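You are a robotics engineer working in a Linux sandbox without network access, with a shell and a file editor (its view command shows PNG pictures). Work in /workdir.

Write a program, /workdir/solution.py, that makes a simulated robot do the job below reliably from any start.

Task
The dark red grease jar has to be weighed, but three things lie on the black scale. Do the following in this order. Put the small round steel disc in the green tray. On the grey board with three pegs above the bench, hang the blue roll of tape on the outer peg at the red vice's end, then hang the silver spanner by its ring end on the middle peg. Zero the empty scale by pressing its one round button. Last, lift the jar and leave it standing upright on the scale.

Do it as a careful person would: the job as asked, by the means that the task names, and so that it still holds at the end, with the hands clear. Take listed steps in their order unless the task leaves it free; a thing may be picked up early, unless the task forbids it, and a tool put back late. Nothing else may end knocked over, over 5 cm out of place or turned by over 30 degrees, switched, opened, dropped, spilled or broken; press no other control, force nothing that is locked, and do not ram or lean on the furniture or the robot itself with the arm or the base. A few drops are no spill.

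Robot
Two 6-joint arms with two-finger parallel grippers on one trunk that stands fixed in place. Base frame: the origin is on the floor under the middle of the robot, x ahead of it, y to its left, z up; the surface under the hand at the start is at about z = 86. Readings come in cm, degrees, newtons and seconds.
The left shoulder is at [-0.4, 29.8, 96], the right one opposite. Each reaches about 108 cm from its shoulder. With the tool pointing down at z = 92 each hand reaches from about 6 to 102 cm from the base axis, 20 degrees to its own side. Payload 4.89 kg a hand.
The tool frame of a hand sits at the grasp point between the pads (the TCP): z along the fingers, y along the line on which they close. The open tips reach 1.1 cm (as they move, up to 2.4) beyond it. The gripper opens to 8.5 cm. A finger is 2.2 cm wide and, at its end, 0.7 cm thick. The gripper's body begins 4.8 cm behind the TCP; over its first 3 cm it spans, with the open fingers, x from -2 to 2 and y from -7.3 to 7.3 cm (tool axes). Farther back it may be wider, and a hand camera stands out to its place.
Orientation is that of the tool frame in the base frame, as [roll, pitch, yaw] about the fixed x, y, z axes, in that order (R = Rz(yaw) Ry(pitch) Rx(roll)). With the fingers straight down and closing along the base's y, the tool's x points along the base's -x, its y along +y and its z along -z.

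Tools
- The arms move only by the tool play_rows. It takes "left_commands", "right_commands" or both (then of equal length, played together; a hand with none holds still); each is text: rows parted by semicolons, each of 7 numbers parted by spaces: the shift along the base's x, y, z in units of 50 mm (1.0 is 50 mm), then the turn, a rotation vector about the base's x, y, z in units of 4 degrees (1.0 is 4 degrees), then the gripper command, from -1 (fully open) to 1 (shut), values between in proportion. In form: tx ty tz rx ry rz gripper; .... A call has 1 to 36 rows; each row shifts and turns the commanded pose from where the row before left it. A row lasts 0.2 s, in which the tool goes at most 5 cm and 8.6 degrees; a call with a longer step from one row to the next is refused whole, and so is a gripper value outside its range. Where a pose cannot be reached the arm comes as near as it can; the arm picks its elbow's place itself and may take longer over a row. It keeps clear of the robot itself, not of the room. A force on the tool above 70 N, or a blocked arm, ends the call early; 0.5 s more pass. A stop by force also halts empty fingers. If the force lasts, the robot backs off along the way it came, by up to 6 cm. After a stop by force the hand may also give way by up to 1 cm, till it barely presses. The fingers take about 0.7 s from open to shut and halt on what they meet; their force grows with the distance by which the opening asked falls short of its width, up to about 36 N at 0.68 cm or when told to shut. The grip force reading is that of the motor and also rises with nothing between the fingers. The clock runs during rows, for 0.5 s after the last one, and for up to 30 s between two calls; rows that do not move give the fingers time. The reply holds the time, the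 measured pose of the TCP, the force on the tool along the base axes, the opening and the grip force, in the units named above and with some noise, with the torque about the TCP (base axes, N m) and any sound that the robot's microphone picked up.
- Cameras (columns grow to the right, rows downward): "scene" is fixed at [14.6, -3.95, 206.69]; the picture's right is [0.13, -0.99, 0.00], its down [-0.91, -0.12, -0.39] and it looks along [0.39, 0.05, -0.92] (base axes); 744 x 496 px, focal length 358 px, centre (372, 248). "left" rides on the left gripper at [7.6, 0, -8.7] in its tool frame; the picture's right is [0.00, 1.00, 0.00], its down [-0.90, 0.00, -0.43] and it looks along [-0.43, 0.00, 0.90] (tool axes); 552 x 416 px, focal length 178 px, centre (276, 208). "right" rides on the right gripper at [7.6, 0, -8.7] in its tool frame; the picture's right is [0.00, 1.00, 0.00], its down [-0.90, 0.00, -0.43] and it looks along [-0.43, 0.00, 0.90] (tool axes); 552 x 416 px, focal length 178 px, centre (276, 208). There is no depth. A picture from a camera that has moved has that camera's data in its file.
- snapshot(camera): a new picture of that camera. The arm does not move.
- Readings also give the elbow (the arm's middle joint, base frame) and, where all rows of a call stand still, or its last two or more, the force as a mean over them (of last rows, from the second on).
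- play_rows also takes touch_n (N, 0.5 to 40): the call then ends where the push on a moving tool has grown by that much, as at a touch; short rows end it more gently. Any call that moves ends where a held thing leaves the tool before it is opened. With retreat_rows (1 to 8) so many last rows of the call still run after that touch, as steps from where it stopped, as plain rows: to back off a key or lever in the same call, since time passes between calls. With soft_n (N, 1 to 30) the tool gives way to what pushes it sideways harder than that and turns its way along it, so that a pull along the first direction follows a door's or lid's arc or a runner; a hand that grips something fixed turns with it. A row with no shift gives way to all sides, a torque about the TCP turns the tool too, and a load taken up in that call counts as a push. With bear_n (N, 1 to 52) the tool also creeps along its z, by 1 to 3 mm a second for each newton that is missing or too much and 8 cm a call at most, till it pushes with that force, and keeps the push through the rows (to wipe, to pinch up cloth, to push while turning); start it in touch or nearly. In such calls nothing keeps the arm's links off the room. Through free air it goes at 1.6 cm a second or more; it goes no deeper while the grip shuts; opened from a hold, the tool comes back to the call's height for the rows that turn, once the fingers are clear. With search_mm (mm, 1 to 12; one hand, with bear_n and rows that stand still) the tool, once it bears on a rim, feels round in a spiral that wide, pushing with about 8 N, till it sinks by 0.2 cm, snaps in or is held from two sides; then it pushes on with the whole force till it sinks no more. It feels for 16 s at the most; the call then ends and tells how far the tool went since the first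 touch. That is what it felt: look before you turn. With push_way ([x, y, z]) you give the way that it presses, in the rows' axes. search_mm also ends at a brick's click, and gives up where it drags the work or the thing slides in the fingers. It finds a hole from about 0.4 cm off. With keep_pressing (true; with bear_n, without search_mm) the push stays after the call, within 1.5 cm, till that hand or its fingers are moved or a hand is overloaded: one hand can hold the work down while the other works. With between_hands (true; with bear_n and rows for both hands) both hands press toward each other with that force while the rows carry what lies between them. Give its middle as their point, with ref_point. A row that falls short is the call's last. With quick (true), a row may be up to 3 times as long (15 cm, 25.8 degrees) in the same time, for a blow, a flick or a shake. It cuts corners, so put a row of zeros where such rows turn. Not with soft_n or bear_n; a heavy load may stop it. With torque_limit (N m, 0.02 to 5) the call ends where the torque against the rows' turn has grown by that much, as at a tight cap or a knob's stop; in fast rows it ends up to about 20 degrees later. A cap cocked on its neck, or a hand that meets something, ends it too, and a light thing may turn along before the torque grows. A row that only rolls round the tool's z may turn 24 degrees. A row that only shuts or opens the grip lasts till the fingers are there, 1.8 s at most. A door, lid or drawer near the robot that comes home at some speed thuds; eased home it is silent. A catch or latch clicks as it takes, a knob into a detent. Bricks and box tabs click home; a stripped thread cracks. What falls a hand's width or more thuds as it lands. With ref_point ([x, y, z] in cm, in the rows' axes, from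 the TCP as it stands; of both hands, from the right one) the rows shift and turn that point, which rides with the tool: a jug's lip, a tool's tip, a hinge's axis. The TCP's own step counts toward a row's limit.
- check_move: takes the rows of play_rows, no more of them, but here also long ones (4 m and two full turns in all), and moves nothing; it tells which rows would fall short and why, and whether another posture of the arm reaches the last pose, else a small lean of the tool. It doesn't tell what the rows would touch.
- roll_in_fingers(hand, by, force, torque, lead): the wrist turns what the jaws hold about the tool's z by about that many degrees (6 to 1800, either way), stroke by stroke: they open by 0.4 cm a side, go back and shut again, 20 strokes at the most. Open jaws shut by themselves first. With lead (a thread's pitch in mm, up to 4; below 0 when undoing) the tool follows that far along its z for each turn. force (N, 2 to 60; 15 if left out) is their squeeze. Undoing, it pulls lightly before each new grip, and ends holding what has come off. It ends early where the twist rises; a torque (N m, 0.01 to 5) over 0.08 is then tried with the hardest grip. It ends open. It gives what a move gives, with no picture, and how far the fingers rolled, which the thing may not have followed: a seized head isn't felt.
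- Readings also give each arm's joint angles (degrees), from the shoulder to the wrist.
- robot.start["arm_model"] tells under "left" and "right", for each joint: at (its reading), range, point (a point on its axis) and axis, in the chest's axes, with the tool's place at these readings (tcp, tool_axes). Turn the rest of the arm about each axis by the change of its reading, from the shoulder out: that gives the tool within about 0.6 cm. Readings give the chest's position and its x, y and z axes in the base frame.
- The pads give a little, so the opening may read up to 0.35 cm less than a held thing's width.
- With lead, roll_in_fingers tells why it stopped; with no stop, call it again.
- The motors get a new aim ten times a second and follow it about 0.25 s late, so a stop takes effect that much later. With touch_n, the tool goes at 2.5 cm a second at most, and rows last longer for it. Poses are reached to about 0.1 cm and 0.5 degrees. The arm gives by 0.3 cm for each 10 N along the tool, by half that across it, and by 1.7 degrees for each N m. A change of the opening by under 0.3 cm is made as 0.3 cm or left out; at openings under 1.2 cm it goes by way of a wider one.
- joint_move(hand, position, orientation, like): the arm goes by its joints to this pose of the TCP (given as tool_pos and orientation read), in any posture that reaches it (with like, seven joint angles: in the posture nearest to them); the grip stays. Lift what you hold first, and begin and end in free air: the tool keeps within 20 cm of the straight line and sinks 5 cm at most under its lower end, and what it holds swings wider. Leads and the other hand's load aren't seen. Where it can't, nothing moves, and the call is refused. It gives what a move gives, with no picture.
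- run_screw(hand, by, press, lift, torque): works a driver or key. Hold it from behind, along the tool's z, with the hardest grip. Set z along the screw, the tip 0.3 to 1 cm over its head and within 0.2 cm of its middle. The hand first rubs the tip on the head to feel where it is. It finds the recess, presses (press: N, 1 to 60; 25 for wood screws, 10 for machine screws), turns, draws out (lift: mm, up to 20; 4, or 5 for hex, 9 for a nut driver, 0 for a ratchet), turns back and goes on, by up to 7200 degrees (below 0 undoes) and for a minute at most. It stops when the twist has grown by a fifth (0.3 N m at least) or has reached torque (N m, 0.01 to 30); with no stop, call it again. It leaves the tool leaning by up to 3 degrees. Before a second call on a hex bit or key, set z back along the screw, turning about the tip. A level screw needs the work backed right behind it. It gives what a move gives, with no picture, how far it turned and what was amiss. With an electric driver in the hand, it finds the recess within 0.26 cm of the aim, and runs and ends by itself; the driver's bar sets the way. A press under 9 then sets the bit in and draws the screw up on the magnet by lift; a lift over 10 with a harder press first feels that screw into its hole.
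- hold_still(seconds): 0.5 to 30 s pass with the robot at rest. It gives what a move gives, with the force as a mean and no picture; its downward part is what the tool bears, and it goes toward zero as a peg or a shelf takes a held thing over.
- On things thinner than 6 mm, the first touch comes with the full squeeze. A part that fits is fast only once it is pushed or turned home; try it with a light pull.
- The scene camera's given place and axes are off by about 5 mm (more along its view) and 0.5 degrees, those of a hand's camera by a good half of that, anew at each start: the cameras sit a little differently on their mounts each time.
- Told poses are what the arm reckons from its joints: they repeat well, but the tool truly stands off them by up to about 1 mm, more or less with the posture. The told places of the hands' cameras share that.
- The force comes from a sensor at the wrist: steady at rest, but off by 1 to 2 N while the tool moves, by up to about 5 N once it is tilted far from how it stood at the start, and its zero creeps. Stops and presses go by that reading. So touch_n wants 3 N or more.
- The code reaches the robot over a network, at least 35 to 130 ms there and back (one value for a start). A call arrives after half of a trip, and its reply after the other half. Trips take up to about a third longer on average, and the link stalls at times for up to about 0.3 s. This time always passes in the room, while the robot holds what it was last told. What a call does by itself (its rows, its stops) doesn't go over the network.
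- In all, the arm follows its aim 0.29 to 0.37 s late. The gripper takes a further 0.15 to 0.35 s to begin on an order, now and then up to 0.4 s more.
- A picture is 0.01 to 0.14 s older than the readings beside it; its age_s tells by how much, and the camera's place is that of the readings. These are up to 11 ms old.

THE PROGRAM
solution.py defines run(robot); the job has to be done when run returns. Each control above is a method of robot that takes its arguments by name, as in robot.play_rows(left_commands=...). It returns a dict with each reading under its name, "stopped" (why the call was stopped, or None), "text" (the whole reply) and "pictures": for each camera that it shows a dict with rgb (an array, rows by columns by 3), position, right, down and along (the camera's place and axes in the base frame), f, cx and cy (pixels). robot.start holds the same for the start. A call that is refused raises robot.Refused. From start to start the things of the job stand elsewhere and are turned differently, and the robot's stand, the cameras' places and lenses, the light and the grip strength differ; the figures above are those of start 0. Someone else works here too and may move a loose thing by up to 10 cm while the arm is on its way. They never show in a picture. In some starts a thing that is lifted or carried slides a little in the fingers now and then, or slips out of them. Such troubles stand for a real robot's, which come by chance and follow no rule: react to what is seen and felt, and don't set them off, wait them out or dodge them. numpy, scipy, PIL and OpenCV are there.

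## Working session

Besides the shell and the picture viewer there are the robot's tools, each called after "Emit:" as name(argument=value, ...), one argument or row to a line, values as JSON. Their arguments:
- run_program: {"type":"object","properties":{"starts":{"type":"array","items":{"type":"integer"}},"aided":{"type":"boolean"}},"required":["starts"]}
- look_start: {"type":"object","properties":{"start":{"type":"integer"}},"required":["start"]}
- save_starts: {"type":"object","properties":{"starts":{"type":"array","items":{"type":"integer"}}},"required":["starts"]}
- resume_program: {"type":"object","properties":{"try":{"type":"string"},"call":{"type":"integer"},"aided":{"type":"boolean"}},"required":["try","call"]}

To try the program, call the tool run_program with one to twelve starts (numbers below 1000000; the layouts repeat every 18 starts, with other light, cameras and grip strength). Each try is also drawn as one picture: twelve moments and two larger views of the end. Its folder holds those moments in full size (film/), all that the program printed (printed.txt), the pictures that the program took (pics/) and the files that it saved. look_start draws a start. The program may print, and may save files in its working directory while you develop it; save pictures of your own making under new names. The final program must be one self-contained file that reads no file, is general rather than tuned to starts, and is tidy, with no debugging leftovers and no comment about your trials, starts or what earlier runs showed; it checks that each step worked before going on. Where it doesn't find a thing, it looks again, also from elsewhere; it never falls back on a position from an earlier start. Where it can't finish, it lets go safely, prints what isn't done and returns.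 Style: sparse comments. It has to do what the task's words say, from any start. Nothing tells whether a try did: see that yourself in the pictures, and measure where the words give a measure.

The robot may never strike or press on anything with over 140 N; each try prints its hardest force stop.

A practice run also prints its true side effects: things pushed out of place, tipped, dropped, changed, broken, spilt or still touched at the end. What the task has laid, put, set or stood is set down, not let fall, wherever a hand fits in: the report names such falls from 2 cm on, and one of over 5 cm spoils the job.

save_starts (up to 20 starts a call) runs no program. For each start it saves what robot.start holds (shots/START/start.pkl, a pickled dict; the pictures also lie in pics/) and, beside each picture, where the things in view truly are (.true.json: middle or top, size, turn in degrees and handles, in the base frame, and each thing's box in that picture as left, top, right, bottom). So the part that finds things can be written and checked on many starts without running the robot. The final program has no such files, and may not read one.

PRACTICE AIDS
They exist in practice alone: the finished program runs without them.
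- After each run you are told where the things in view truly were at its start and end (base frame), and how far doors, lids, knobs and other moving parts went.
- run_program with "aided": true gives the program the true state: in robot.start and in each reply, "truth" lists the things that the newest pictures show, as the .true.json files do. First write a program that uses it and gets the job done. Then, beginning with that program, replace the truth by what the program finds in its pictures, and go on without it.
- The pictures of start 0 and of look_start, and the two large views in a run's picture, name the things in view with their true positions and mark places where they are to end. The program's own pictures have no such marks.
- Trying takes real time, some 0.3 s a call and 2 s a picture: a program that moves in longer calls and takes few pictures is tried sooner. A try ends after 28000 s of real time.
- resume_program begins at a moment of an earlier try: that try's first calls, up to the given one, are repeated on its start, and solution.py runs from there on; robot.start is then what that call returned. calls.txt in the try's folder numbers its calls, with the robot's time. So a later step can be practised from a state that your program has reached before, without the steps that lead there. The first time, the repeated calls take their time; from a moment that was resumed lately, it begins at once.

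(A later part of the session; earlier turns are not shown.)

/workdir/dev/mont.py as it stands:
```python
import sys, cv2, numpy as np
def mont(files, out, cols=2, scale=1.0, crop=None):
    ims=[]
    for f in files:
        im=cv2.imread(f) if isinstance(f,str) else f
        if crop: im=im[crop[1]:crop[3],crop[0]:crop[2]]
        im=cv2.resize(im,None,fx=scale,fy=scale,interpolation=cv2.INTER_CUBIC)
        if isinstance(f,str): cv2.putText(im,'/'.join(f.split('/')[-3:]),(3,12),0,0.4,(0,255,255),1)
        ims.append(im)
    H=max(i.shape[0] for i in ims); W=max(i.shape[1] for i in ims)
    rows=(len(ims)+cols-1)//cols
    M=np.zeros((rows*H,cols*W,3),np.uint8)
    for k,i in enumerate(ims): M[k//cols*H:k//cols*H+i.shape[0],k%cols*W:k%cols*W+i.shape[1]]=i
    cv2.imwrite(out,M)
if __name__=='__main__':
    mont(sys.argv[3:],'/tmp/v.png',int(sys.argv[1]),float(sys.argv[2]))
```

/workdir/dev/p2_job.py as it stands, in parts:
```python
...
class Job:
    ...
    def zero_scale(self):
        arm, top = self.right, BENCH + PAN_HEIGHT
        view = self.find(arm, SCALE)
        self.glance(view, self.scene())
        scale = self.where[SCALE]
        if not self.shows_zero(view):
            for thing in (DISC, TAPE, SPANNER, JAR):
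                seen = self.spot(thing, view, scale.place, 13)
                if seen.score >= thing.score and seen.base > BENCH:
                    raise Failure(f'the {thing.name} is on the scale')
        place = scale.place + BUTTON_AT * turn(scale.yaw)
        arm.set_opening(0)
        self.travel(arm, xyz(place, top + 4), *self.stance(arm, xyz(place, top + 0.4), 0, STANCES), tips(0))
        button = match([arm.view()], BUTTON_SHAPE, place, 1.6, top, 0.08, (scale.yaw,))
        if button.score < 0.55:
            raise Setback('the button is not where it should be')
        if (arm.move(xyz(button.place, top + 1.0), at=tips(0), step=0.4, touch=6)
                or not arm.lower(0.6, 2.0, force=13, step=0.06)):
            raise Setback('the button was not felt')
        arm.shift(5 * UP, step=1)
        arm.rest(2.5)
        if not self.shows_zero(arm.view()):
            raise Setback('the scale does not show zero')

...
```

```bash
cd /workdir; sed -n 300,336p dev/p2_job.py; cut -c1-150 runs/007_start11/log.txt | head -210
```

```text
            yield hint.place
        stations = [x + 1j * y for x in np.linspace(28, self.front - 6, 5) for y in (-32, -12, 8, 28)]
        yield from sorted(stations, key=lambda place: abs(place - last))

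    def find(self, arm, thing):
        """Looks from straight above where the thing was, then farther and farther off."""
        distance = {SCALE: 32, JAR: 37}.get(thing, 26)
        for place in self.search_places(thing):
            for _ in range(3):
                view = self.look(arm, place, distance)
                seen = self.spot(thing, view, place, 15)
                centred, place = abs(seen.place - place) < (2 if thing is JAR else 6), seen.place
                if centred and seen.score >= thing.score:
                    self.note(thing, seen)
                    return view
                if centred or seen.score < 0.75 * thing.score:
                    break
        raise Failure(f'the {thing.name} was not found')

    # ------------------------------------------------------------ getting about

    def columns(self, skip=()):
        tops = ndimage.grey_dilation(self.heights * ndimage.binary_opening(self.heights > 0, np.ones((3, 3))), 3)[::2, ::2]
        fixed = np.c_[xyz(WORKSPACE[::2, ::2][tops > 0], 1.5), BENCH + tops[tops > 0]]
        return np.vstack([fixed] + [bumps(thing, spot) for thing, spot in self.where.items() if thing not in skip])

    def spare(self, arm, position, axes):
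        """Below zero where the arm falls short, or its wrist could rise into the pegs."""
        return min(arm.spare_reach(position, axes), self.front - 9 - (position - 24.2 * axes[:, 2])[0])

    def stance(self, arm, place, opening, options, skip=()):
        """Of the given spins and lifts, the one that leaves the hand most room with its fingertips at a place."""
        columns, parts = self.columns(skip), arm.parts(opening)
        columns = columns[columns[:, 3] > place[2] - 0.05]

        def cost(option):
            axes = tool_axes(*option)
  0   0.0 match [0.65 (50.99 -9.79) 0.36 86.00]
  0   0.0 match [0.78 (83.84 -8.40) 12.02 86.00]
  0   0.0 match [0.62 (37.00 8.31) 0 86.00]
  1   1.8 move [36.55 13.08 139.35] -> False pos [36.54 13.09 139.35] sp -0 li 0 F [ 0.  -0.1  0. ] op 8.51
  2   4.0 move [30.00 42.00 135.00] -> False pos [29.92 41.90 135.00] sp 0 li 0 F [-0.3 -0.7  0. ] op 8.51
  3  10.1 move [60 -24 138] -> False pos [59.91 -24.00 137.95] sp 173 li 60 F [-0.3 -0.2 -0.9] op 8.51
  4  10.1 PIC 1 right
  5  12.4 move [60 4 138] -> False pos [60.00 4.00 138.00] sp 173 li 60 F [ 0.3  0.4 -0.1] op 8.51
  6  12.4 PIC 2 right
  6  12.4 find_pegs -> [0.69 [[88.80 -12.40 132.80] [88.80 4.00 132.80] [88.80 20.40 132.80]]] 
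  7  14.9 move [84.80 10.00 132.80] -> False pos [78.94 10.85 128.05] sp 173 li 55 F [-0.2 -1.1 -0.1] op 8.51
  9  15.9 PIC 3 right
 10  17.2 move [84.80 -2.00 132.80] -> False pos [79.07 -1.12 127.99] sp 173 li 55 F [ 0.4  0.3 -0.5] op 8.51
 12  18.3 PIC 4 right
 12  18.3 peg [0.58 [88.44 3.97 133.16]]
 12  18.3 peg [0.58 [88.44 3.98 133.17]]
 12  18.3 measure_peg -> [88.44 3.98 133.17] 
 13  19.6 move [84.80 -6.40 132.80] -> False pos [78.98 -5.51 128.03] sp 173 li 55 F [-0.3  0.4 -0.7] op 8.51
 15  20.7 PIC 5 right
 16  22.2 move [84.80 -18.40 132.80] -> False pos [79.01 -17.56 128.05] sp 173 li 55 F [ 0.7 -0.8 -0.5] op 8.51
 18  23.3 PIC 6 right
 18  23.3 peg [0.59 [88.46 -12.06 133.16]]
 18  23.3 peg [0.60 [88.45 -12.06 133.16]]
 18  23.3 measure_peg -> [88.45 -12.06 133.16] 
 19  24.7 move [72.44 -17.55 128.04] -> False pos [72.47 -17.51 127.99] sp 173 li 55 F [ 0.2 -0.4 -0.5] op 8.51
 20  26.5 move [58.44 -24 118.00] -> False pos [58.32 -24.06 118.02] sp 173 li 25 F [-0.2  0.4  0. ] op 8.51
 21  26.5 PIC 7 right
 22  29.1 move [58.44 8 118.00] -> False pos [58.47 8.07 118.04] sp 173 li 25 F [-0.2 -0.6  0.4] op 8.51
 23  29.1 PIC 8 right
 23  29.1 note scale [0.65 (50.99 -9.79) 0.36 86.00] -> None 
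 23  29.1 note tray [0.78 (83.84 -8.40) 12.02 86.00] -> None 
 23  29.1 note jar [0.62 (37.00 8.31) 0 86.00] -> None 
 24  34.9 move [50.99 -9.79 100.13] -> False pos [58.57 -9.89 123.46] sp 0 li 0 F [1.  0.  0.2] op 8.51
 25  36.8 move [50.99 -9.79 86.00] -> False pos [58.64 -9.79 109.34] sp 0 li 0 F [-0.1 -0.2  0.4] op 8.51
 26  36.8 PIC 9 right
 26  36.8 spot scale -> [0.63 (51.41 -9.51) -0.55 86.00] 
 26  36.8 note scale [0.63 (51.41 -9.51) -0.55 86.00] -> None 
 27  38.0 move [51.41 -9.51 92.08] -> False pos [58.98 -9.51 109.32] sp 0 li 0 F [-0.2  0.4  0. ] op 8.51
 28  39.3 move [51.41 -9.51 86.00] -> False pos [58.98 -9.50 103.28] sp 0 li 0 F [0.6 0.4 0.5] op 8.51
 29  39.3 PIC 10 right
 29  39.3 spot disc -> [0.90 (45.25 -13.43) 0 87.80] 
 30  40.5 move [45.25 -13.43 86.02] -> False pos [52.93 -13.42 103.31] sp 0 li 0 F [ 0.5 -0.4 -0.4] op 8.51
 31  40.5 PIC 11 right
 31  40.5 spot disc -> [0.97 (45.34 -13.35) 0 87.80] 
 31  40.5 note disc [0.97 (45.34 -13.35) 0 87.80] -> None 
 32  40.5 PIC 12 scene
 32  40.5 spot jar -> [0.19 (41.85 -4.25) 0 87.80] 
 32  40.5 spot jar -> [0.79 (36.18 8.04) 0 86.00] 
 32  40.5 spot tray -> [0.42 (78.41 -10.47) 103.76 86.00] 
 32  40.5 spot tray -> [0.88 (83.28 -8.12) 13.43 86.00] 
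 32  40.5 stance [45.34 -13.35 87.90] -> [10 0] 
 33  42.5 set_opening 4.80 -> None pos [52.91 -13.42 103.32] sp 0 li 0 F [-0.4  0.5  0.8] op 4.85
 34  43.8 move [45.34 -13.35 101.23] -> False pos [45.29 -13.34 103.33] sp 10 li 0 F [ 0.7 -0.3  0.7] op 4.85
 35  45.3 move [45.34 -13.35 93.30] -> False pos [45.39 -13.34 95.38] sp 10 li 0 F [0.6 0.3 1. ] op 4.85
 36  45.3 PIC 13 right
 36  45.3 still_there disc -> [0.96 (45.45 -13.32) 0 87.80] 
 36  45.3 note disc [0.96 (45.45 -13.32) 0 87.80] -> None 
 37  48.4 move [45.45 -13.32 89.80] t6 -> False pos [45.53 -13.33 91.93] sp 10 li 0 F [0.2 0.2 0.9] op 4.85
 38  48.4 PIC 14 right
 38  48.4 still_there disc -> [0.94 (45.49 -13.35) 0 87.80] 
 38  48.4 note disc [0.94 (45.49 -13.35) 0 87.80] -> None 
 39  50.1 move [45.49 -13.35 88.50] t6 -> False pos [45.44 -13.39 90.61] sp 10 li 0 F [ 0.3 -0.2  0.6] op 4.85
 40  52.5 move [45.44 -13.39 89.01] t3 -> True pos [45.48 -13.39 89.92] sp 10 li 0 F [ 0.6 -0.3  1.6] op 4.85
 40  52.5 lower -0.10 1.60 -> True 
 41  53.4 move [45.48 -13.39 90.24] -> False pos [45.47 -13.40 90.22] sp 10 li 0 F [0.7 0.3 0.3] op 4.85
 42  54.9 set_opening 0 -> None pos [45.48 -13.40 90.24] sp 9 li 0 F [-0.4  0.1  0.7] op 3.12
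 43  56.4 move [45.48 -13.40 93.24] -> False pos [45.45 -13.37 93.26] sp 9 li 0 F [ 0.   0.  -0.9] op 3.12
 43  56.4 pick right disc -> None 
 43  56.4 stance [83.84 -8.40 86.40] -> [0 25] 
 44  58.4 move [45.45 -13.36 103.72] -> False pos [45.44 -13.40 105.99] sp 9 li 0 F [-0.5 -0.3 -0.5] op 3.12
 45  62.3 move [83.84 -8.40 103.72] -> False pos [82.86 -8.45 105.81] sp 0 li 25 F [-0.2 -0.3 -0.6] op 3.12
 46  68.4 move [83.84 -8.40 90.50] -> False pos [82.86 -8.46 92.56] sp 0 li 25 F [0.3 0.3 0.2] op 3.12
 47  68.4 PIC 15 right
 47  68.4 still_there tray -> [0.56 (82.43 -9.01) 12.18 86.00] 
 47  68.4 note tray [0.56 (82.43 -9.01) 12.18 86.00] -> None 
 48  70.7 move [82.43 -9.01 88.10] t8 -> False pos [81.48 -9.00 90.22] sp 0 li 25 F [-0.1 -0.7 -0.3] op 3.12
 49  73.6 move [81.48 -9.00 87.72] t3 -> True pos [81.45 -8.93 89.30] sp 0 li 25 F [ 0.1 -0.9  1.4] op 3.12
 49  73.6 lower 0 2.50 -> True 
 50  74.9 set_opening 4.50 -> None pos [81.45 -8.92 89.30] sp 0 li 25 F [ 0.2 -0.9  0.9] op 4.48
 51  76.4 move [81.45 -8.92 96.30] -> False pos [81.44 -8.97 96.32] sp 0 li 25 F [0.2 0.2 0.3] op 4.48
 52  76.4 PIC 16 right
 52  76.4 still_there disc -> [0.91 (82.35 -8.87) 0 86.40] 
 53  78.5 move [81.96 -9.00 90.19] -> False pos [81.41 -8.95 109.01] sp 0 li 25 F [ 0.6  0.1 -0.5] op 4.48
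 54  81.3 move [51.41 -9.51 90.19] -> False pos [59.00 -9.57 107.53] sp 0 li 0 F [ 0.3 -0.3  0.5] op 4.48
 55  82.4 move [51.41 -9.51 86.00] -> False pos [59.02 -9.52 103.34] sp 0 li 0 F [-0.2  0.3  1.2] op 4.48
 56  82.4 PIC 17 right
 56  82.4 spot tape -> [0.94 (46.20 -3.86) 0 87.80] 
 57  83.6 move [46.20 -3.86 86.04] -> False pos [53.80 -3.85 103.25] sp 0 li 0 F [ 0.4  0.1 -0.2] op 4.48
 58  83.6 PIC 18 right
 58  83.6 spot tape -> [0.95 (46.34 -3.96) 0 87.80] 
 58  83.6 note tape [0.95 (46.34 -3.96) 0 87.80] -> None 
 59  83.6 PIC 19 scene
 59  83.6 spot jar -> [0.24 (41.91 1.97) 0 86.00] 
 59  83.6 spot jar -> [0.79 (36.16 8.02) 0 86.00] 
 59  83.6 spot tray -> [0.25 (79.71 -9.45) 91.95 86.00] 
 59  83.6 spot tray -> [0.85 (83.26 -8.11) 13.30 86.00] 
 59  83.6 stance [46.34 -3.96 87.95] -> [0 0] 
 60  85.5 set_opening 7.80 -> None pos [53.80 -3.85 103.27] sp 0 li -0 F [0.4 0.3 0.2] op 7.81
 61  86.6 move [46.34 -3.96 101.98] -> False pos [46.35 -4.02 103.25] sp 0 li 0 F [ 0.6 -0.7  0.7] op 7.81
 62  88.1 move [46.34 -3.96 94.20] -> False pos [46.39 -3.92 95.52] sp 0 li 0 F [-0.2  0.   0.2] op 7.81
 63  88.1 PIC 20 right
 63  88.1 still_there tape -> [0.87 (46.49 -3.93) 0 87.80] 
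 63  88.1 note tape [0.87 (46.49 -3.93) 0 87.80] -> None 
 64  91.3 move [46.49 -3.93 90.70] t6 -> False pos [46.38 -3.87 92.04] sp 0 li 0 F [0.1 0.2 0.5] op 7.81
 65  91.3 PIC 21 right
 65  91.3 still_there tape -> [0.86 (46.54 -3.93) 0 87.80] 
 65  91.3 note tape [0.86 (46.54 -3.93) 0 87.80] -> None 
 66  93.7 move [46.54 -3.93 88.55] t6 -> False pos [46.60 -3.92 89.91] sp 0 li 0 F [ 0.3 -0.3  0.5] op 7.81
 67  96.3 move [46.60 -3.92 88.31] t3 -> True pos [46.60 -3.94 89.17] sp 0 li 0 F [ 0.5 -0.4  1.2] op 7.81
 67  96.3 lower -0.10 1.60 -> True 
 68  97.2 move [46.60 -3.94 89.85] -> False pos [46.59 -3.92 89.83] sp 0 li 0 F [-0.1 -1.2  0.3] op 7.81
 69  99.3 set_opening 0 -> None pos [46.58 -3.92 89.86] sp -0 li 0 F [-0.1 -1.1  0.3] op 6.16
 70 100.8 move [46.58 -3.92 92.86] -> False pos [46.65 -3.98 92.85] sp -0 li 0 F [ 0.2  0.5 -0.5] op 6.16
 70 100.8 pick right tape -> None 
 71 103.2 move [46.65 -3.98 113.00] -> False pos [46.59 -4.00 112.96] sp -0 li 0 F [-0.2 -0.7  1. ] op 6.16
 72 109.5 move [72.45 -12.06 133.16] -> False pos [71.33 -12.07 133.37] sp 173 li 82 F [-0.6 -0.2 -1.3] op 6.16
 73 111.6 move [84.75 -7.06 132.71] -> False pos [83.83 -7.10 132.78] sp 173 li 82 F [-0.8  0.2 -0.6] op 6.16
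 74 111.6 PIC 22 right
 74 111.6 track_hoop -> [0.66 [0.26 0.07 0.76] 0] 
 75 114.0 move [86.25 -12.06 132.71] -> False pos [85.47 -12.01 132.61] sp 173 li 82 F [-0.2  0.3 -1.6] op 6.16
 76 114.0 PIC 23 right
 76 114.0 track_hoop -> [0.66 [0.26 0.00 0.71] 0] 
 77 115.3 move [86.25 -12.06 132.71] -> False pos [85.46 -11.99 132.58] sp 173 li 82 F [-0.2  0.3 -1. ] op 6.16
 78 116.8 move [86.89 -12.06 132.71] t12 -> False pos [86.15 -12.02 132.52] sp 173 li 82 F [-0.3  0.7 -1.3] op 6.16
 79 118.2 move [87.54 -12.06 132.71] t12 -> False pos [86.78 -12.06 132.53] sp 173 li 82 F [-0.1  0.4 -1.4] op 6.16
 80 119.7 move [88.18 -12.06 132.71] t12 -> False pos [87.48 -11.97 132.60] sp 173 li 83 F [-0.5  0.4 -1.8] op 6.16
 81 121.2 move [88.83 -12.06 132.71] t12 -> False pos [88.04 -12.02 132.50] sp 173 li 83 F [ 0.3  1.1 -0.5] op 6.16
 82 122.6 move [89.47 -12.06 132.71] t12 -> False pos [88.75 -12.05 132.55] sp 173 li 83 F [-0.4  0.2 -1.1] op 6.16
 83 124.1 move [90.11 -12.06 132.71] t12 -> False pos [89.38 -12.02 132.57] sp 173 li 83 F [-0.6  0.7 -0.8] op 6.16
 84 125.6 move [90.76 -12.06 132.71] t12 -> False pos [90.01 -12.01 132.48] sp 173 li 84 F [-0.9 -0.2 -0.3] op 6.16
 85 127.0 move [91.40 -12.06 132.71] t12 -> False pos [90.65 -12.07 132.52] sp 173 li 84 F [-0.7  0.5 -1.1] op 6.16
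 86 128.5 move [92.05 -12.06 132.71] t12 -> False pos [91.31 -11.99 132.58] sp 173 li 84 F [-0.9  0.1 -1. ] op 6.16
 87 128.5 PIC 24 right
 87 128.5 seated [0.64 [0.25 0.02 0.76] 0]
 88 134.8 move [91.31 -11.99 129.68] t3 -> True pos [91.29 -11.96 130.60] sp 173 li 84 F [ 0.3 -0.1  0.3] op 6.16
 88 134.8 lower 0.90 2.90 -> True 
 88 134.8 thread -> True 
 89 136.5 set_opening 8.50 -> None pos [91.29 -11.96 130.60] sp 173 li 84 F [ 0.5  0.1 -0.5] op 8.51
 90 138.2 move [82.29 -11.96 130.60] -> False pos [82.29 -12.03 130.62] sp 173 li 84 F [-0.1  0.7 -1.3] op 8.51
 91 138.2 PIC 25 right
 91 138.2 match [0.59 (-1.45 0.02) 0 -4.50]
 91 138.2 hangs tape -> True 
 92 139.5 move [72.44 -12.03 130.62] -> False pos [72.50 -12.00 130.64] sp 173 li 84 F [ 0.9  0.7 -0.7] op 8.51
 93 146.0 move [51.41 -9.51 99.09] -> False pos [58.98 -9.55 116.37] sp 0 li 0 F [-0.1  0.4  0.3] op 8.51
 94 146.9 move [51.41 -9.51 99.06] -> False pos [58.99 -9.54 116.34] sp 0 li 0 F [0.5 0.2 1.1] op 8.51
 95 148.7 move [51.41 -9.51 86.00] -> False pos [58.97 -9.46 103.31] sp 0 li 0 F [0.2 0.  0.4] op 8.51
 96 148.7 PIC 26 right
 96 148.7 spot spanner -> [0.77 (57.72 -9.69) 89.07 87.80] 
 97 151.3 move [51.43 -9.50 88.11] -> False pos [59.04 -9.50 105.36] sp 0 li 0 F [0.5 0.  0.3] op 8.51
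 98 152.5 move [57.72 -9.69 88.11] -> False pos [65.34 -9.67 105.38] sp 0 li 0 F [ 0.1  0.  -0.2] op 8.51
 99 152.5 PIC 27 right
 99 152.5 spot spanner -> [0.73 (57.71 -9.73) 90.02 87.80] 
 99 152.5 note spanner [0.73 (57.71 -9.73) 90.02 87.80] -> None 
100 152.5 PIC 28 scene
100 152.5 spot jar -> [0.01 (48.82 3.37) 0 86.00] 
100 152.5 spot jar -> [0.79 (36.18 8.04) 0 86.00] 
100 152.5 spot tray -> [0.74 (84.13 -8.43) 12.91 86.00] 
100 152.5 spot tray -> [0.87 (83.22 -8.10) 13.13 86.00] 
100 152.5 stance [57.71 -9.48 87.80] -> [-89.98 0] 
101 155.7 set_opening 3.20 -> None pos [65.33 -9.66 105.40] sp 0 li 0 F [ 0.1  0.  -0.1] op 3.19
102 159.0 move [57.71 -9.48 103.09] -> False pos [57.67 -9.50 105.40] sp -90 li 0 F [ 0.1 -0.9  0.7] op 3.19
103 160.4 move [57.71 -9.48 93.20] -> False pos [57.71 -9.56 95.56] sp -90 li 0 F [0.2 0.3 0.6] op 3.19
104 160.4 PIC 29 right
104 160.4 still_there spanner -> [0.76 (57.79 -9.92) 89.80 87.80] 
104 160.4 note spanner [0.76 (57.79 -9.92) 89.80 87.80] -> None 
105 163.6 move [57.79 -9.67 89.70] t6 -> False pos [57.87 -9.66 91.94] sp -90 li 0 F [0.7 0.8 1.1] op 3.19
106 163.6 PIC 30 right
106 163.6 still_there spanner -> [0.73 (57.79 -9.93) 89.54 87.80] 
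106 163.6 note spanner [0.73 (57.79 -9.93) 89.54 87.80] -> None 
107 165.4 move [57.79 -9.68 88.40] t6 -> False pos [57.77 -9.67 90.71] sp -90 li 0 F [-0.6 -0.3  0.9] op 3.19
108 167.7 move [57.77 -9.67 89.11] t3 -> True pos [57.75 -9.67 90.13] sp -90 li 0 F [ 0.8 -0.3  1.2] op 3.19
108 167.7 lower -0.10 1.60 -> True 
109 168.6 move [57.75 -9.67 90.23] -> False pos [57.76 -9.69 90.23] sp -90 li 0 F [ 0.5 -0.2  0.5] op 3.19
110 170.0 set_opening 0 -> None pos [57.75 -9.69 90.24] sp -90 li -0 F [ 0.1 -0.4  1.2] op 1.37
111 171.5 move [57.75 -9.69 93.24] -> False pos [57.70 -9.68 93.25] sp -90 li -0 F [ 0.3  1.  -1.4] op 1.37
111 171.5 pick right spanner -> None 
112 173.8 move [57.70 -9.68 113.00] -> False pos [57.65 -9.71 113.04] sp -90 li -0 F [-0.3  0.4 -0.9] op 1.37
114 182.9 move [72.44 3.98 133.17] -> False pos [66.65 4.90 128.38] sp 173 li 55 F [-0.6  0.4 -0.7] op 1.37
115 185.2 move [85.55 8.98 134.15] -> False pos [79.76 9.88 129.35] sp 173 li 55 F [-0.3 -0.9 -1.4] op 1.37
116 185.2 PIC 31 right
116 185.2 track_hoop -> [0.62 [7.30 0.02 1.22] 0] 
117 187.6 move [87.05 3.98 134.15] -> False pos [81.98 4.84 128.89] sp 173 li 55 F [ 0.1 -0.5 -1.7] op 1.37
118 187.6 PIC 32 right
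118 187.6 track_hoop -> [0.56 [7.31 0.06 1.22] 0] 
119 188.8 move [87.05 3.98 134.15] -> False pos [81.81 5.01 128.92] sp 173 li 55 F [ 0.2 -0.2 -1.6] op 1.37
120 190.3 move [87.56 3.98 133.79] t12 -> False pos [82.44 4.90 128.50] sp 173 li 55 F [-0.9  0.1 -1.3] op 1.37
121 191.5 move [88.07 3.98 133.43] t12 -> False pos [82.85 4.90 128.20] sp 173 li 55 F [-0.7 -0.2 -1.4] op 1.37
122 193.0 move [88.58 3.98 133.07] t12 -> False pos [83.47 4.96 127.80] sp 173 li 55 F [ 0.2 -0.1 -1.4] op 1.37
123 194.3 move [89.09 3.98 132.71] t12 -> False pos [83.89 4.92 127.50] sp 173 li 55 F [-0.1 -0.5 -1. ] op 1.37
124 195.6 move [89.44 3.98 132.49] t12 -> False pos [85.13 4.91 126.60] sp 173 li 64 F [-0.2  0.4 -0.4] op 1.37
125 196.9 move [89.79 3.98 132.27] t12 -> False pos [86.40 4.92 125.75] sp 173 li 72 F [-0.2 -0.4 -1.9] op 1.37
126 198.0 move [90.16 3.98 132.25] t12 -> False pos [87.27 4.95 125.46] sp 173 li 77 F [-0.5  0.6 -0.8] op 1.37
127 199.3 move [90.54 3.98 132.22] t12 -> False pos [88.38 4.90 125.17] sp 173 li 82 F [-0.7  0.6 -1.2] op 1.37
128 200.6 move [91.14 3.98 132.22] t12 -> False pos [88.99 4.96 125.15] sp 173 li 83 F [ 0.3  0.2 -1.4] op 1.37
129 202.0 move [91.74 3.98 132.22] t12 -> False pos [89.73 4.91 125.13] sp 173 li 83 F [-0.1  0.7 -0.6] op 1.37
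130 203.3 move [92.34 3.98 132.22] t12 -> False pos [90.35 4.92 125.21] sp 173 li 84 F [ 0.4  0.4 -1.6] op 1.37
131 203.3 PIC 33 right
131 203.3 seated [0.43 [7.35 -0.01 1.49] 0]
132 206.0 move [90.35 4.92 124.01] t3 -> True pos [90.35 4.95 124.71] sp 173 li 84 F [0.  0.1 0.6] op 1.37
132 206.0 lower -0.30 1.20 -> True 
132 206.0 thread -> True 
133 207.4 set_opening 3.50 -> None pos [90.35 4.95 124.71] sp 173 li 84 F [ 0.  -0.1 -0.1] op 3.51
134 209.1 move [81.35 4.95 124.71] -> False pos [81.35 4.95 124.70] sp 173 li 84 F [ 0.4  0.6 -1.4] op 3.51
135 209.1 PIC 34 right
135 209.1 match [0.47 (-8.19 -0.07) 1.88 -4.50]
135 209.1 hangs spanner -> True 
136 210.5 move [72.44 4.95 124.70] -> False pos [72.46 4.96 124.69] sp 173 li 84 F [-0.5  0.  -0.7] op 3.55
137 218.0 move [51.41 -9.51 93.09] -> False pos [58.95 -9.46 116.40] sp 0 li 0 F [-0.4  0.5  0.7] op 3.55
138 218.9 move [51.41 -9.51 93.06] -> False pos [59.03 -9.52 116.39] sp 0 li 0 F [-0.4  0.2  0.5] op 3.55
139 220.1 move [51.41 -9.51 86.00] -> False pos [59.01 -9.58 109.27] sp 0 li 0 F [0.4 0.4 0.3] op 3.51
```

View /workdir/runs/007_start11/pics/171_right.png

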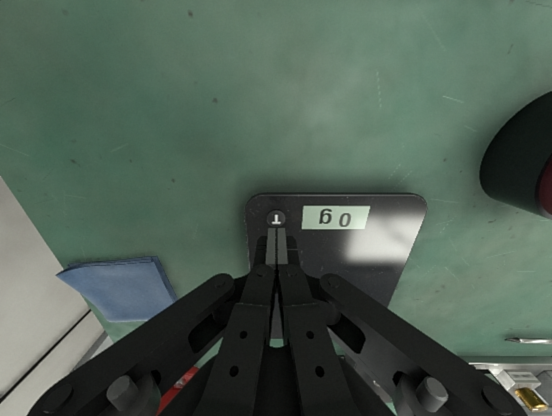

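```bash
cd /workdir; cat dev/harness.py dev/data.py; grep -n "def " dev/geo.py dev/mont.py; cat dev/build.sh; python3 - <<'E'
import sys; sys.path.insert(0,'dev')
from PIL import Image
ims=[Image.open(f'runs/007_start11/pics/{n}_right.png').crop((230,170,400,260)).resize((680,360),Image.LANCZOS) for n in (171,179)]
o=Image.new('RGB',(1360,360)); o.paste(ims[0],(0,0)); o.paste(ims[1],(680,0)); o.save('/tmp/a.png')
E
```

```text
import sys, time; sys.path.insert(0,'/workdir/dev')
from data import *
exec(open('/workdir/dev/p1_vision.py').read())
def tip(w): return np.sqrt(5.715 ** 2 - (w / 2 - 0.5) ** 2) - 3.3
def finger_bodies(pos,R,w):
    t=tip(w); out=[]
    for s in (1,-1):
        out.append([(x,s*y,z) for x in (-1.4,1.4) for y,z in ((w/2-.3,t+.3),(w/2+1.1,t+.3),(w/2-.3,t-3.8),(w/2+2.2,t-3.8))])
        out.append([(x,s*y,z) for x in (-1.9,1.9) for y,z in ((w/2-.4,t-3.9),(w/2+2.4,t-3.9),(7,-6.5),(1,-5.5),(5,-9))])
    out.append([(x,y,z) for x in (-2.5,2.5) for y in (-4,4) for z in (-5.5,-9)])
    return [pos+np.array(b)@R.T for b in out]
_m={}
def mats(k):
    if k not in _m: _m[k]={c:mat_colour(p) for c,p in start(k)['pictures'].items()}
    return _m[k]
def view(k,o): return View(o['pic'],mats(k)['right'],finger_bodies(o['tool'],o['axes'],o['opening']))
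def start_views(k):
    s=start(k); out=[View(s['pictures']['scene'],mats(k)['scene'])]
    for c in ('left','right'):
        R=Rotation.from_euler('xyz',s[c+'_orientation'],degrees=True).as_matrix()
        out.append(View(s['pictures'][c],mats(k)[c],finger_bodies(np.array(s[c+'_tool_pos']),R,8.5)))
    return out
def truth0(k):
    import json; T={}
    for c in ('scene','left','right'):
        j=json.load(open(f'/workdir/shots/{k}/pics/000_{c}.true.json'))
        for t in (j if isinstance(j,list) else j.get('things',j)): T[t['name']]=t
    return {'all':T}
import pickle, glob, numpy as np, re
RUNS={int(re.search(r'start(\d+)',d).group(1)):d for d in ['/workdir/runs/004_start0']+sorted(glob.glob('/workdir/runs/00[56]_start*'))}
def start(k): return pickle.load(open(f'/workdir/shots/{k}/start.pkl','rb'))
def shots(k,pat):
    for f in sorted(glob.glob(f'{RUNS[k]}/*_{pat}.pkl')):
        o=pickle.load(open(f,'rb')); o['file']=f; o['pic']=list(o['pictures'].values())[0]; yield o
def at(o,name):
    t=o['all'][name]; return np.array(t.get('centre',t.get('top')),float)
dev/geo.py:2:def load(f):
dev/geo.py:4:def loadpng(f):
dev/geo.py:8:def proj(p,X):
dev/geo.py:11:def ray(p,u,v):
dev/geo.py:13:def tri(obs):
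dev/geo.py:18:def ortho(p,c,z,half,res):
dev/geo.py:23:def grid(im,c,half,res,step=1):
dev/mont.py:2:def mont(files, out, cols=2, scale=1.0, crop=None):
cd /workdir/dev; cat p1_vision.py p2_job.py $@ > ../solution.py; python -m py_compile ../solution.py
```

View /tmp/a.png

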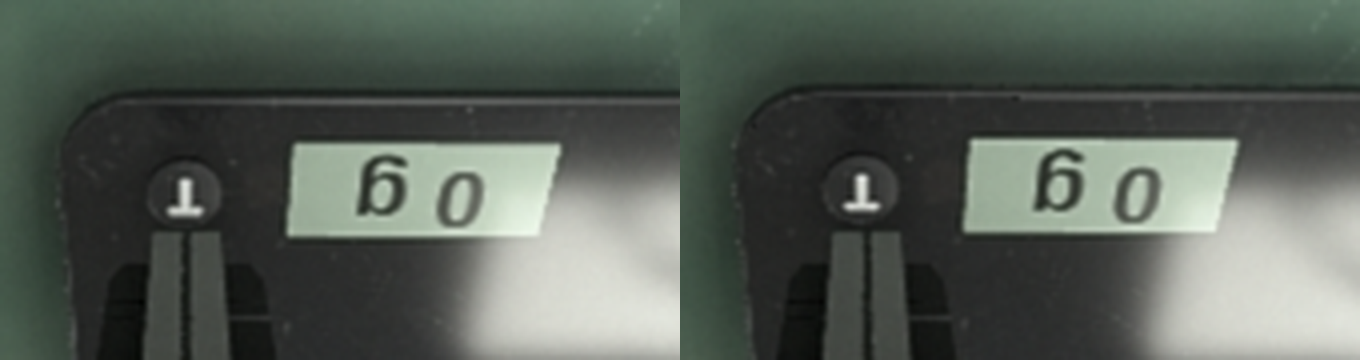

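```bash
cd /workdir; sed -i 's/self.travel(arm, xyz(place, top + 4), \*self.stance(arm, xyz(place, top + 0.4)/self.travel(arm, xyz(place, top + 6), *self.stance(arm, xyz(place, top + 0.4)/' dev/p2_job.py; sh dev/build.sh p3_log.py; grep -n "top + 6" solution.py
```

```text
938:        self.travel(arm, xyz(place, top + 6), *self.stance(arm, xyz(place, top + 0.4), 0, STANCES), tips(0))
```

Emit:
run_program(
  starts=[11,10,2,12],
)

```text
start 11: the program ran to its end; ended at 277 s after 177 calls; force stops 0; side effects: none; picture: runs/008_start11/film.png
truly, at the start (base frame, cm): steel setting disc middle [45.4, -13.4, 88.3], turned -73.0 degrees; green pass tray middle [84.2, -8.7, 87.5], turned 12.0 degrees; insulating tape middle [46.4, -4.0, 88.7], turned -7.0 degrees; right peg top [93.0, -12.0, 132.3], turned -90.0 degrees; spanner middle [57.8, -10.0, 88.2], turned -90.0 degrees; middle peg top [93.0, 4.0, 132.3], turned -90.0 degrees; parts scale tare button middle [42.9, -15.5, 87.9], slid to -0.0 (shut 0.0, open 0.2); grease jar middle [37.1, 8.0, 93.5], turned 8.0 degrees; parts scale pan top [53.3, -10.0, 87.8], turned -90.0 degrees
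truly, at the end (base frame, cm): steel setting disc middle [83.5, -8.9, 86.9], turned -81.0 degrees; green pass tray middle [84.2, -8.7, 87.5], turned 12.0 degrees; insulating tape middle [92.6, -12.0, 130.6], turned 94.0 degrees; right peg top [93.0, -12.0, 132.3], turned -90.0 degrees; spanner middle [93.2, 4.0, 124.0], turned 168.0 degrees; middle peg top [93.0, 4.0, 132.3], turned -90.0 degrees; parts scale tare button middle [42.9, -15.5, 87.9], slid to -0.0 (shut 0.0, open 0.2); grease jar middle [53.0, -9.8, 95.3], turned 8.0 degrees; parts scale pan top [53.3, -10.0, 87.8], turned -90.0 degrees
truly, parts that move: parts scale tare button slides from 0 (shut) to 2 (open) mm: -0 at the start, -0 to 1.4 on the way, -0 at the end; gauge plunger slides from 0 (shut) to 40 (open) mm: -0 at the start, -0 to -0 on the way, -0 at the end; hand valve lever turns from -20 (shut) to 20 (open) degrees: -20 at the start, -20 to -20 on the way, -20 at the end; throttle knob turns from -90 (shut) to 90 (open) degrees: 90 at the start, 90 to 90 on the way, 90 at the end; test cylinder rod slides from 0 (shut) to 60 (open) mm: 0 at the start, 0 to 0 on the way, 0 at the end; vice jaw slides from 0 (shut) to 80 (open) mm: -0 at the start, -0 to -0 on the way, -0 at the end; vice screw bar turns from 0 (shut) to 200 (open) degrees: -0 at the start, -0 to -0 on the way, -0 at the end
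Done.
sim 277 s, cpu 10 s

start 10: the program ran to its end; ended at 398 s after 239 calls; force stops 0; side effects: none; picture: runs/008_start10/film.png
truly, at the start (base frame, cm): steel setting disc middle [41.1, -14.8, 88.3], turned 57.0 degrees; green pass tray middle [86.4, -20.6, 87.5], turned 0.0 degrees; insulating tape middle [42.7, -6.8, 88.7], turned -60.0 degrees; right peg top [98.0, -12.0, 132.3], turned -90.0 degrees; spanner middle [53.4, -10.0, 88.2], turned -90.0 degrees; middle peg top [98.0, 4.0, 132.3], turned -90.0 degrees; parts scale tare button middle [38.5, -15.5, 87.9], slid to -0.0 (shut 0.0, open 0.2); grease jar middle [45.2, 32.9, 93.5], turned -68.0 degrees; parts scale pan top [48.9, -10.0, 87.8], turned -90.0 degrees
truly, at the end (base frame, cm): steel setting disc middle [84.1, -20.5, 86.9], turned 45.0 degrees; green pass tray middle [86.4, -20.6, 87.5], turned 0.0 degrees; insulating tape middle [97.2, -12.0, 130.6], turned 91.0 degrees; right peg top [98.0, -12.0, 132.3], turned -90.0 degrees; spanner middle [98.0, 4.0, 124.0], turned 157.0 degrees; middle peg top [98.0, 4.0, 132.3], turned -90.0 degrees; parts scale tare button middle [38.5, -15.5, 87.9], slid to -0.0 (shut 0.0, open 0.2); grease jar middle [48.8, -10.1, 95.3], turned -68.0 degrees
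truly, parts that move: parts scale tare button slides from 0 (shut) to 2 (open) mm: -0 at the start, -0 to 1.7 on the way, -0 at the end; gauge plunger slides from 0 (shut) to 40 (open) mm: -0 at the start, -0 to -0 on the way, -0 at the end; hand valve lever turns from -20 (shut) to 20 (open) degrees: -20 at the start, -20 to -20 on the way, -20 at the end; throttle knob turns from -90 (shut) to 90 (open) degrees: 90 at the start, 90 to 90 on the way, 90 at the end; test cylinder rod slides from 0 (shut) to 60 (open) mm: 0 at the start, 0 to 0 on the way, 0 at the end; vice jaw slides from 0 (shut) to 80 (open) mm: -0 at the start, -0 to -0 on the way, -0 at the end; vice screw bar turns from 0 (shut) to 200 (open) degrees: -0 at the start, -0 to -0 on the way, -0 at the end
Trying again: the tray does not stay in place.
Done.
sim 398 s, cpu 11 s

start 2: the program ran to its end; ended at 327 s after 216 calls; force stops 0; side effects: none; picture: runs/008_start2/film.png
truly, at the start (base frame, cm): steel setting disc middle [27.1, -12.9, 88.3], turned 27.0 degrees; green pass tray middle [61.1, -10.7, 87.5], turned 78.0 degrees; insulating tape middle [27.2, -5.3, 88.7], turned -27.0 degrees; right peg top [93.0, -12.0, 132.3], turned -90.0 degrees; spanner middle [36.8, -10.0, 88.2], turned -90.0 degrees; middle peg top [93.0, 4.0, 132.3], turned -90.0 degrees; parts scale tare button middle [21.9, -15.5, 87.9], slid to -0.0 (shut 0.0, open 0.2); grease jar middle [48.6, 11.1, 93.5], turned 132.0 degrees; parts scale pan top [32.3, -10.0, 87.8], turned -90.0 degrees
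truly, at the end (base frame, cm): steel setting disc middle [60.8, -10.6, 86.9], turned 57.0 degrees; green pass tray middle [61.1, -10.7, 87.5], turned 78.0 degrees; insulating tape middle [92.4, -12.1, 130.6], turned 92.0 degrees; right peg top [93.0, -12.0, 132.3], turned -90.0 degrees; spanner middle [93.1, 3.8, 124.0], turned -128.0 degrees; middle peg top [93.0, 4.0, 132.3], turned -90.0 degrees; parts scale tare button middle [21.9, -15.5, 87.9], slid to -0.0 (shut 0.0, open 0.2); grease jar middle [32.0, -9.8, 95.3], turned 134.0 degrees; parts scale pan top [32.3, -10.0, 87.8], turned -90.0 degrees
truly, parts that move: parts scale tare button slides from 0 (shut) to 2 (open) mm: -0 at the start, -0 to 1.6 on the way, -0 at the end; gauge plunger slides from 0 (shut) to 40 (open) mm: -0 at the start, -0 to -0 on the way, -0 at the end; hand valve lever turns from -20 (shut) to 20 (open) degrees: -20 at the start, -20 to -20 on the way, -20 at the end; throttle knob turns from -90 (shut) to 90 (open) degrees: 90 at the start, 90 to 90 on the way, 90 at the end; test cylinder rod slides from 0 (shut) to 60 (open) mm: 0 at the start, 0 to 0 on the way, 0 at the end; vice jaw slides from 0 (shut) to 80 (open) mm: -0 at the start, -0 to -0 on the way, -0 at the end; vice screw bar turns from 0 (shut) to 200 (open) degrees: -0 at the start, -0 to -0 on the way, -0 at the end
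Trying again: the disc has moved.
Trying again: the spanner slipped out of the fingers.
Trying again: the jar slipped out of the fingers.
Done.
sim 327 s, cpu 12 s

start 12: the program ran to its end; ended at 285 s after 173 calls; force stops 0; side effects: none; picture: runs/008_start12/film.png
truly, at the start (base frame, cm): steel setting disc middle [30.5, -16.8, 88.3], turned -14.0 degrees; green pass tray middle [45.4, -32.9, 87.5], turned -90.0 degrees; insulating tape middle [32.3, -6.2, 88.7], turned -96.0 degrees; right peg top [98.0, -12.0, 132.3], turned -90.0 degrees; spanner middle [45.2, -9.7, 88.2], turned -99.0 degrees; middle peg top [98.0, 4.0, 132.3], turned -90.0 degrees; parts scale tare button middle [27.8, -15.5, 87.9], slid to -0.0 (shut 0.0, open 0.2); grease jar middle [31.8, 18.5, 93.5], turned 86.0 degrees; parts scale pan top [38.2, -10.0, 87.8], turned -90.0 degrees; blue rag middle [59.9, -34.4, 86.3], its own corners [[54.0, -29.5, 86.1], [53.9, -30.0, 86.3], [54.1, -30.1, 86.5], [54.4, -29.6, 86.6]], 27% lying open; parts scale middle [36.4, -10.0, 86.9], turned -90.0 degrees; gauge plunger middle [75.0, 1.0, 98.5], slid to -0.0 (shut 0.0, open 4.0)
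truly, at the end (base frame, cm): steel setting disc middle [45.8, -32.7, 86.9], turned -44.0 degrees; green pass tray middle [45.4, -32.9, 87.5], turned -90.0 degrees; insulating tape middle [97.4, -12.0, 130.6], turned 90.0 degrees; right peg top [98.0, -12.0, 132.3], turned -90.0 degrees; spanner middle [98.0, 4.1, 124.0], turned 158.0 degrees; middle peg top [98.0, 4.0, 132.3], turned -90.0 degrees; parts scale tare button middle [27.8, -15.5, 87.9], slid to -0.0 (shut 0.0, open 0.2); grease jar middle [38.2, -9.7, 95.3], turned 85.0 degrees; parts scale pan top [38.2, -10.0, 87.8], turned -90.0 degrees
truly, parts that move: parts scale tare button slides from 0 (shut) to 2 (open) mm: -0 at the start, -0 to 1.2 on the way, -0 at the end; gauge plunger slides from 0 (shut) to 40 (open) mm: -0 at the start, -0 to -0 on the way, -0 at the end; hand valve lever turns from -20 (shut) to 20 (open) degrees: -20 at the start, -20 to -20 on the way, -20 at the end; throttle knob turns from -90 (shut) to 90 (open) degrees: 90 at the start, 90 to 90 on the way, 90 at the end; test cylinder rod slides from 0 (shut) to 60 (open) mm: 0 at the start, 0 to 0 on the way, 0 at the end; vice jaw slides from 0 (shut) to 80 (open) mm: -0 at the start, -0 to -0 on the way, -0 at the end; vice screw bar turns from 0 (shut) to 200 (open) degrees: -0 at the start, -0 to -0 on the way, -0 at the end
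Done.
sim 285 s, cpu 10 s
```

```bash
cd /workdir; for s in 11 10 2 12; do echo == $s; grep -n -A9 "stance.*88.20\]" runs/008_start$s/log.txt | cut -c1-150; done
```

```text
== 11
221:142 219.4 stance [42.55 -15.38 88.20] -> [0 0] 
222-143 221.1 move [42.55 -15.38 106.93] -> False pos [42.54 -15.36 109.30] sp 0 li 0 F [0.  0.8 0. ] op 0.00
223-144 223.0 move [42.55 -15.38 93.80] -> False pos [42.58 -15.34 96.20] sp 0 li 0 F [-0.3  0.3  0.4] op 0.00
224-145 223.0 PIC 37 right
225-145 223.0 match [0.75 (42.92 -15.39) 0.45 87.80]
226-146 226.3 move [42.92 -15.39 88.80] t6 -> False pos [42.90 -15.39 91.18] sp 0 li 0 F [0.2 0.4 1.2] op 0.00
227-147 231.9 TEXT stopped in row 25 (right hand): the force on the tool changed by as much as was asked; the commanded pose now lies on th ['heard: c
228-147 231.9 move [42.90 -15.39 89.18] t13 -> True pos [42.93 -15.35 90.31] sp 0 li 0 F [-0.9 -0.5  2.7] op 0.00
229-147 231.9 lower 0.60 2.00 -> True 
230-148 233.9 move [42.93 -15.35 95.31] -> False pos [42.90 -15.39 95.21] sp 0 li 0 F [0.5 0.4 0.1] op 0.00
== 10
316:202 333.9 stance [38.58 -15.56 88.20] -> [0 0] 
317-203 335.6 move [38.58 -15.56 106.92] -> False pos [38.61 -15.59 109.23] sp 0 li 0 F [ 0.3  0.7 -0.8] op 0.00
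318-204 337.5 move [38.58 -15.56 93.80] -> False pos [38.59 -15.51 96.29] sp 0 li 0 F [-0.3  0.9 -0.1] op 0.00
319-205 337.5 PIC 50 right
320-205 337.5 match [0.78 (38.58 -15.42) 0.01 87.80]
321-206 340.9 move [38.58 -15.42 88.80] t6 -> False pos [38.58 -15.36 91.17] sp 0 li 0 F [ 0.2  0.4 -0.3] op 0.00
322-207 346.7 TEXT stopped in row 26 (right hand): the force on the tool changed by as much as was asked; the commanded pose now lies on th ['heard: c
323-207 346.7 move [38.58 -15.36 89.17] t13 -> True pos [38.56 -15.37 90.26] sp 0 li 0 F [0.4 0.9 2. ] op 0.00
324-207 346.7 lower 0.60 2.00 -> True 
325-208 348.6 move [38.56 -15.37 95.26] -> False pos [38.53 -15.37 95.25] sp 0 li 0 F [-0.4  0.8 -1. ] op 0.00
== 2
265:162 248.7 stance [21.62 -15.23 88.20] -> [0 0] 
266-163 250.5 move [21.62 -15.23 106.92] -> False pos [21.59 -15.25 109.28] sp 0 li 0 F [-0.4  0.   0.5] op 0.00
267-164 252.4 move [21.62 -15.23 93.80] -> False pos [21.65 -15.28 96.24] sp 0 li 0 F [-0.7  0.5  0.4] op 0.00
268-165 252.4 PIC 43 right
269-165 252.4 match [0.77 (21.86 -15.30) 0.01 87.80]
270-166 255.8 move [21.86 -15.30 88.80] t6 -> False pos [21.88 -15.19 91.17] sp 0 li 0 F [0.  0.6 0.4] op 0.00
271-167 261.4 TEXT stopped in row 25 (right hand): the force on the tool changed by as much as was asked; the commanded pose now lies on th ['heard: c
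272-167 261.4 move [21.88 -15.19 89.17] t13 -> True pos [21.89 -15.19 90.25] sp 0 li 0 F [-0.2  0.1  3.3] op 0.00
273-167 261.4 lower 0.60 2.00 -> True 
274-168 263.3 move [21.89 -15.19 95.25] -> False pos [21.86 -15.20 95.15] sp 0 li 0 F [-0.2  0.1 -0.2] op 0.00
== 12
215:138 224.8 stance [27.77 -15.22 88.20] -> [0 0] 
216-139 226.5 move [27.77 -15.22 106.91] -> False pos [27.67 -15.20 109.23] sp 0 li 0 F [0.1 0.5 0.1] op 0.00
217-140 228.4 move [27.77 -15.22 93.80] -> False pos [27.82 -15.19 96.24] sp 0 li 0 F [0.3 0.5 0.6] op 0.00
218-141 228.4 PIC 36 right
219-141 228.4 match [0.80 (27.73 -15.15) 0.04 87.80]
220-142 231.8 move [27.73 -15.15 88.80] t6 -> False pos [27.74 -15.12 91.16] sp 0 li 0 F [0.5 0.8 0.3] op 0.00
221-143 237.8 TEXT stopped in row 27 (right hand): the force on the tool changed by as much as was asked; the commanded pose now lies on th ['heard: c
222-143 237.8 move [27.74 -15.12 89.16] t13 -> True pos [27.77 -15.13 90.24] sp 0 li 0 F [0.  0.7 3.8] op 0.00
223-143 237.8 lower 0.60 2.00 -> True 
224-144 239.7 move [27.77 -15.13 95.24] -> False pos [27.74 -15.16 95.12] sp 0 li 0 F [-0.1  0.2 -0.3] op 0.00
```

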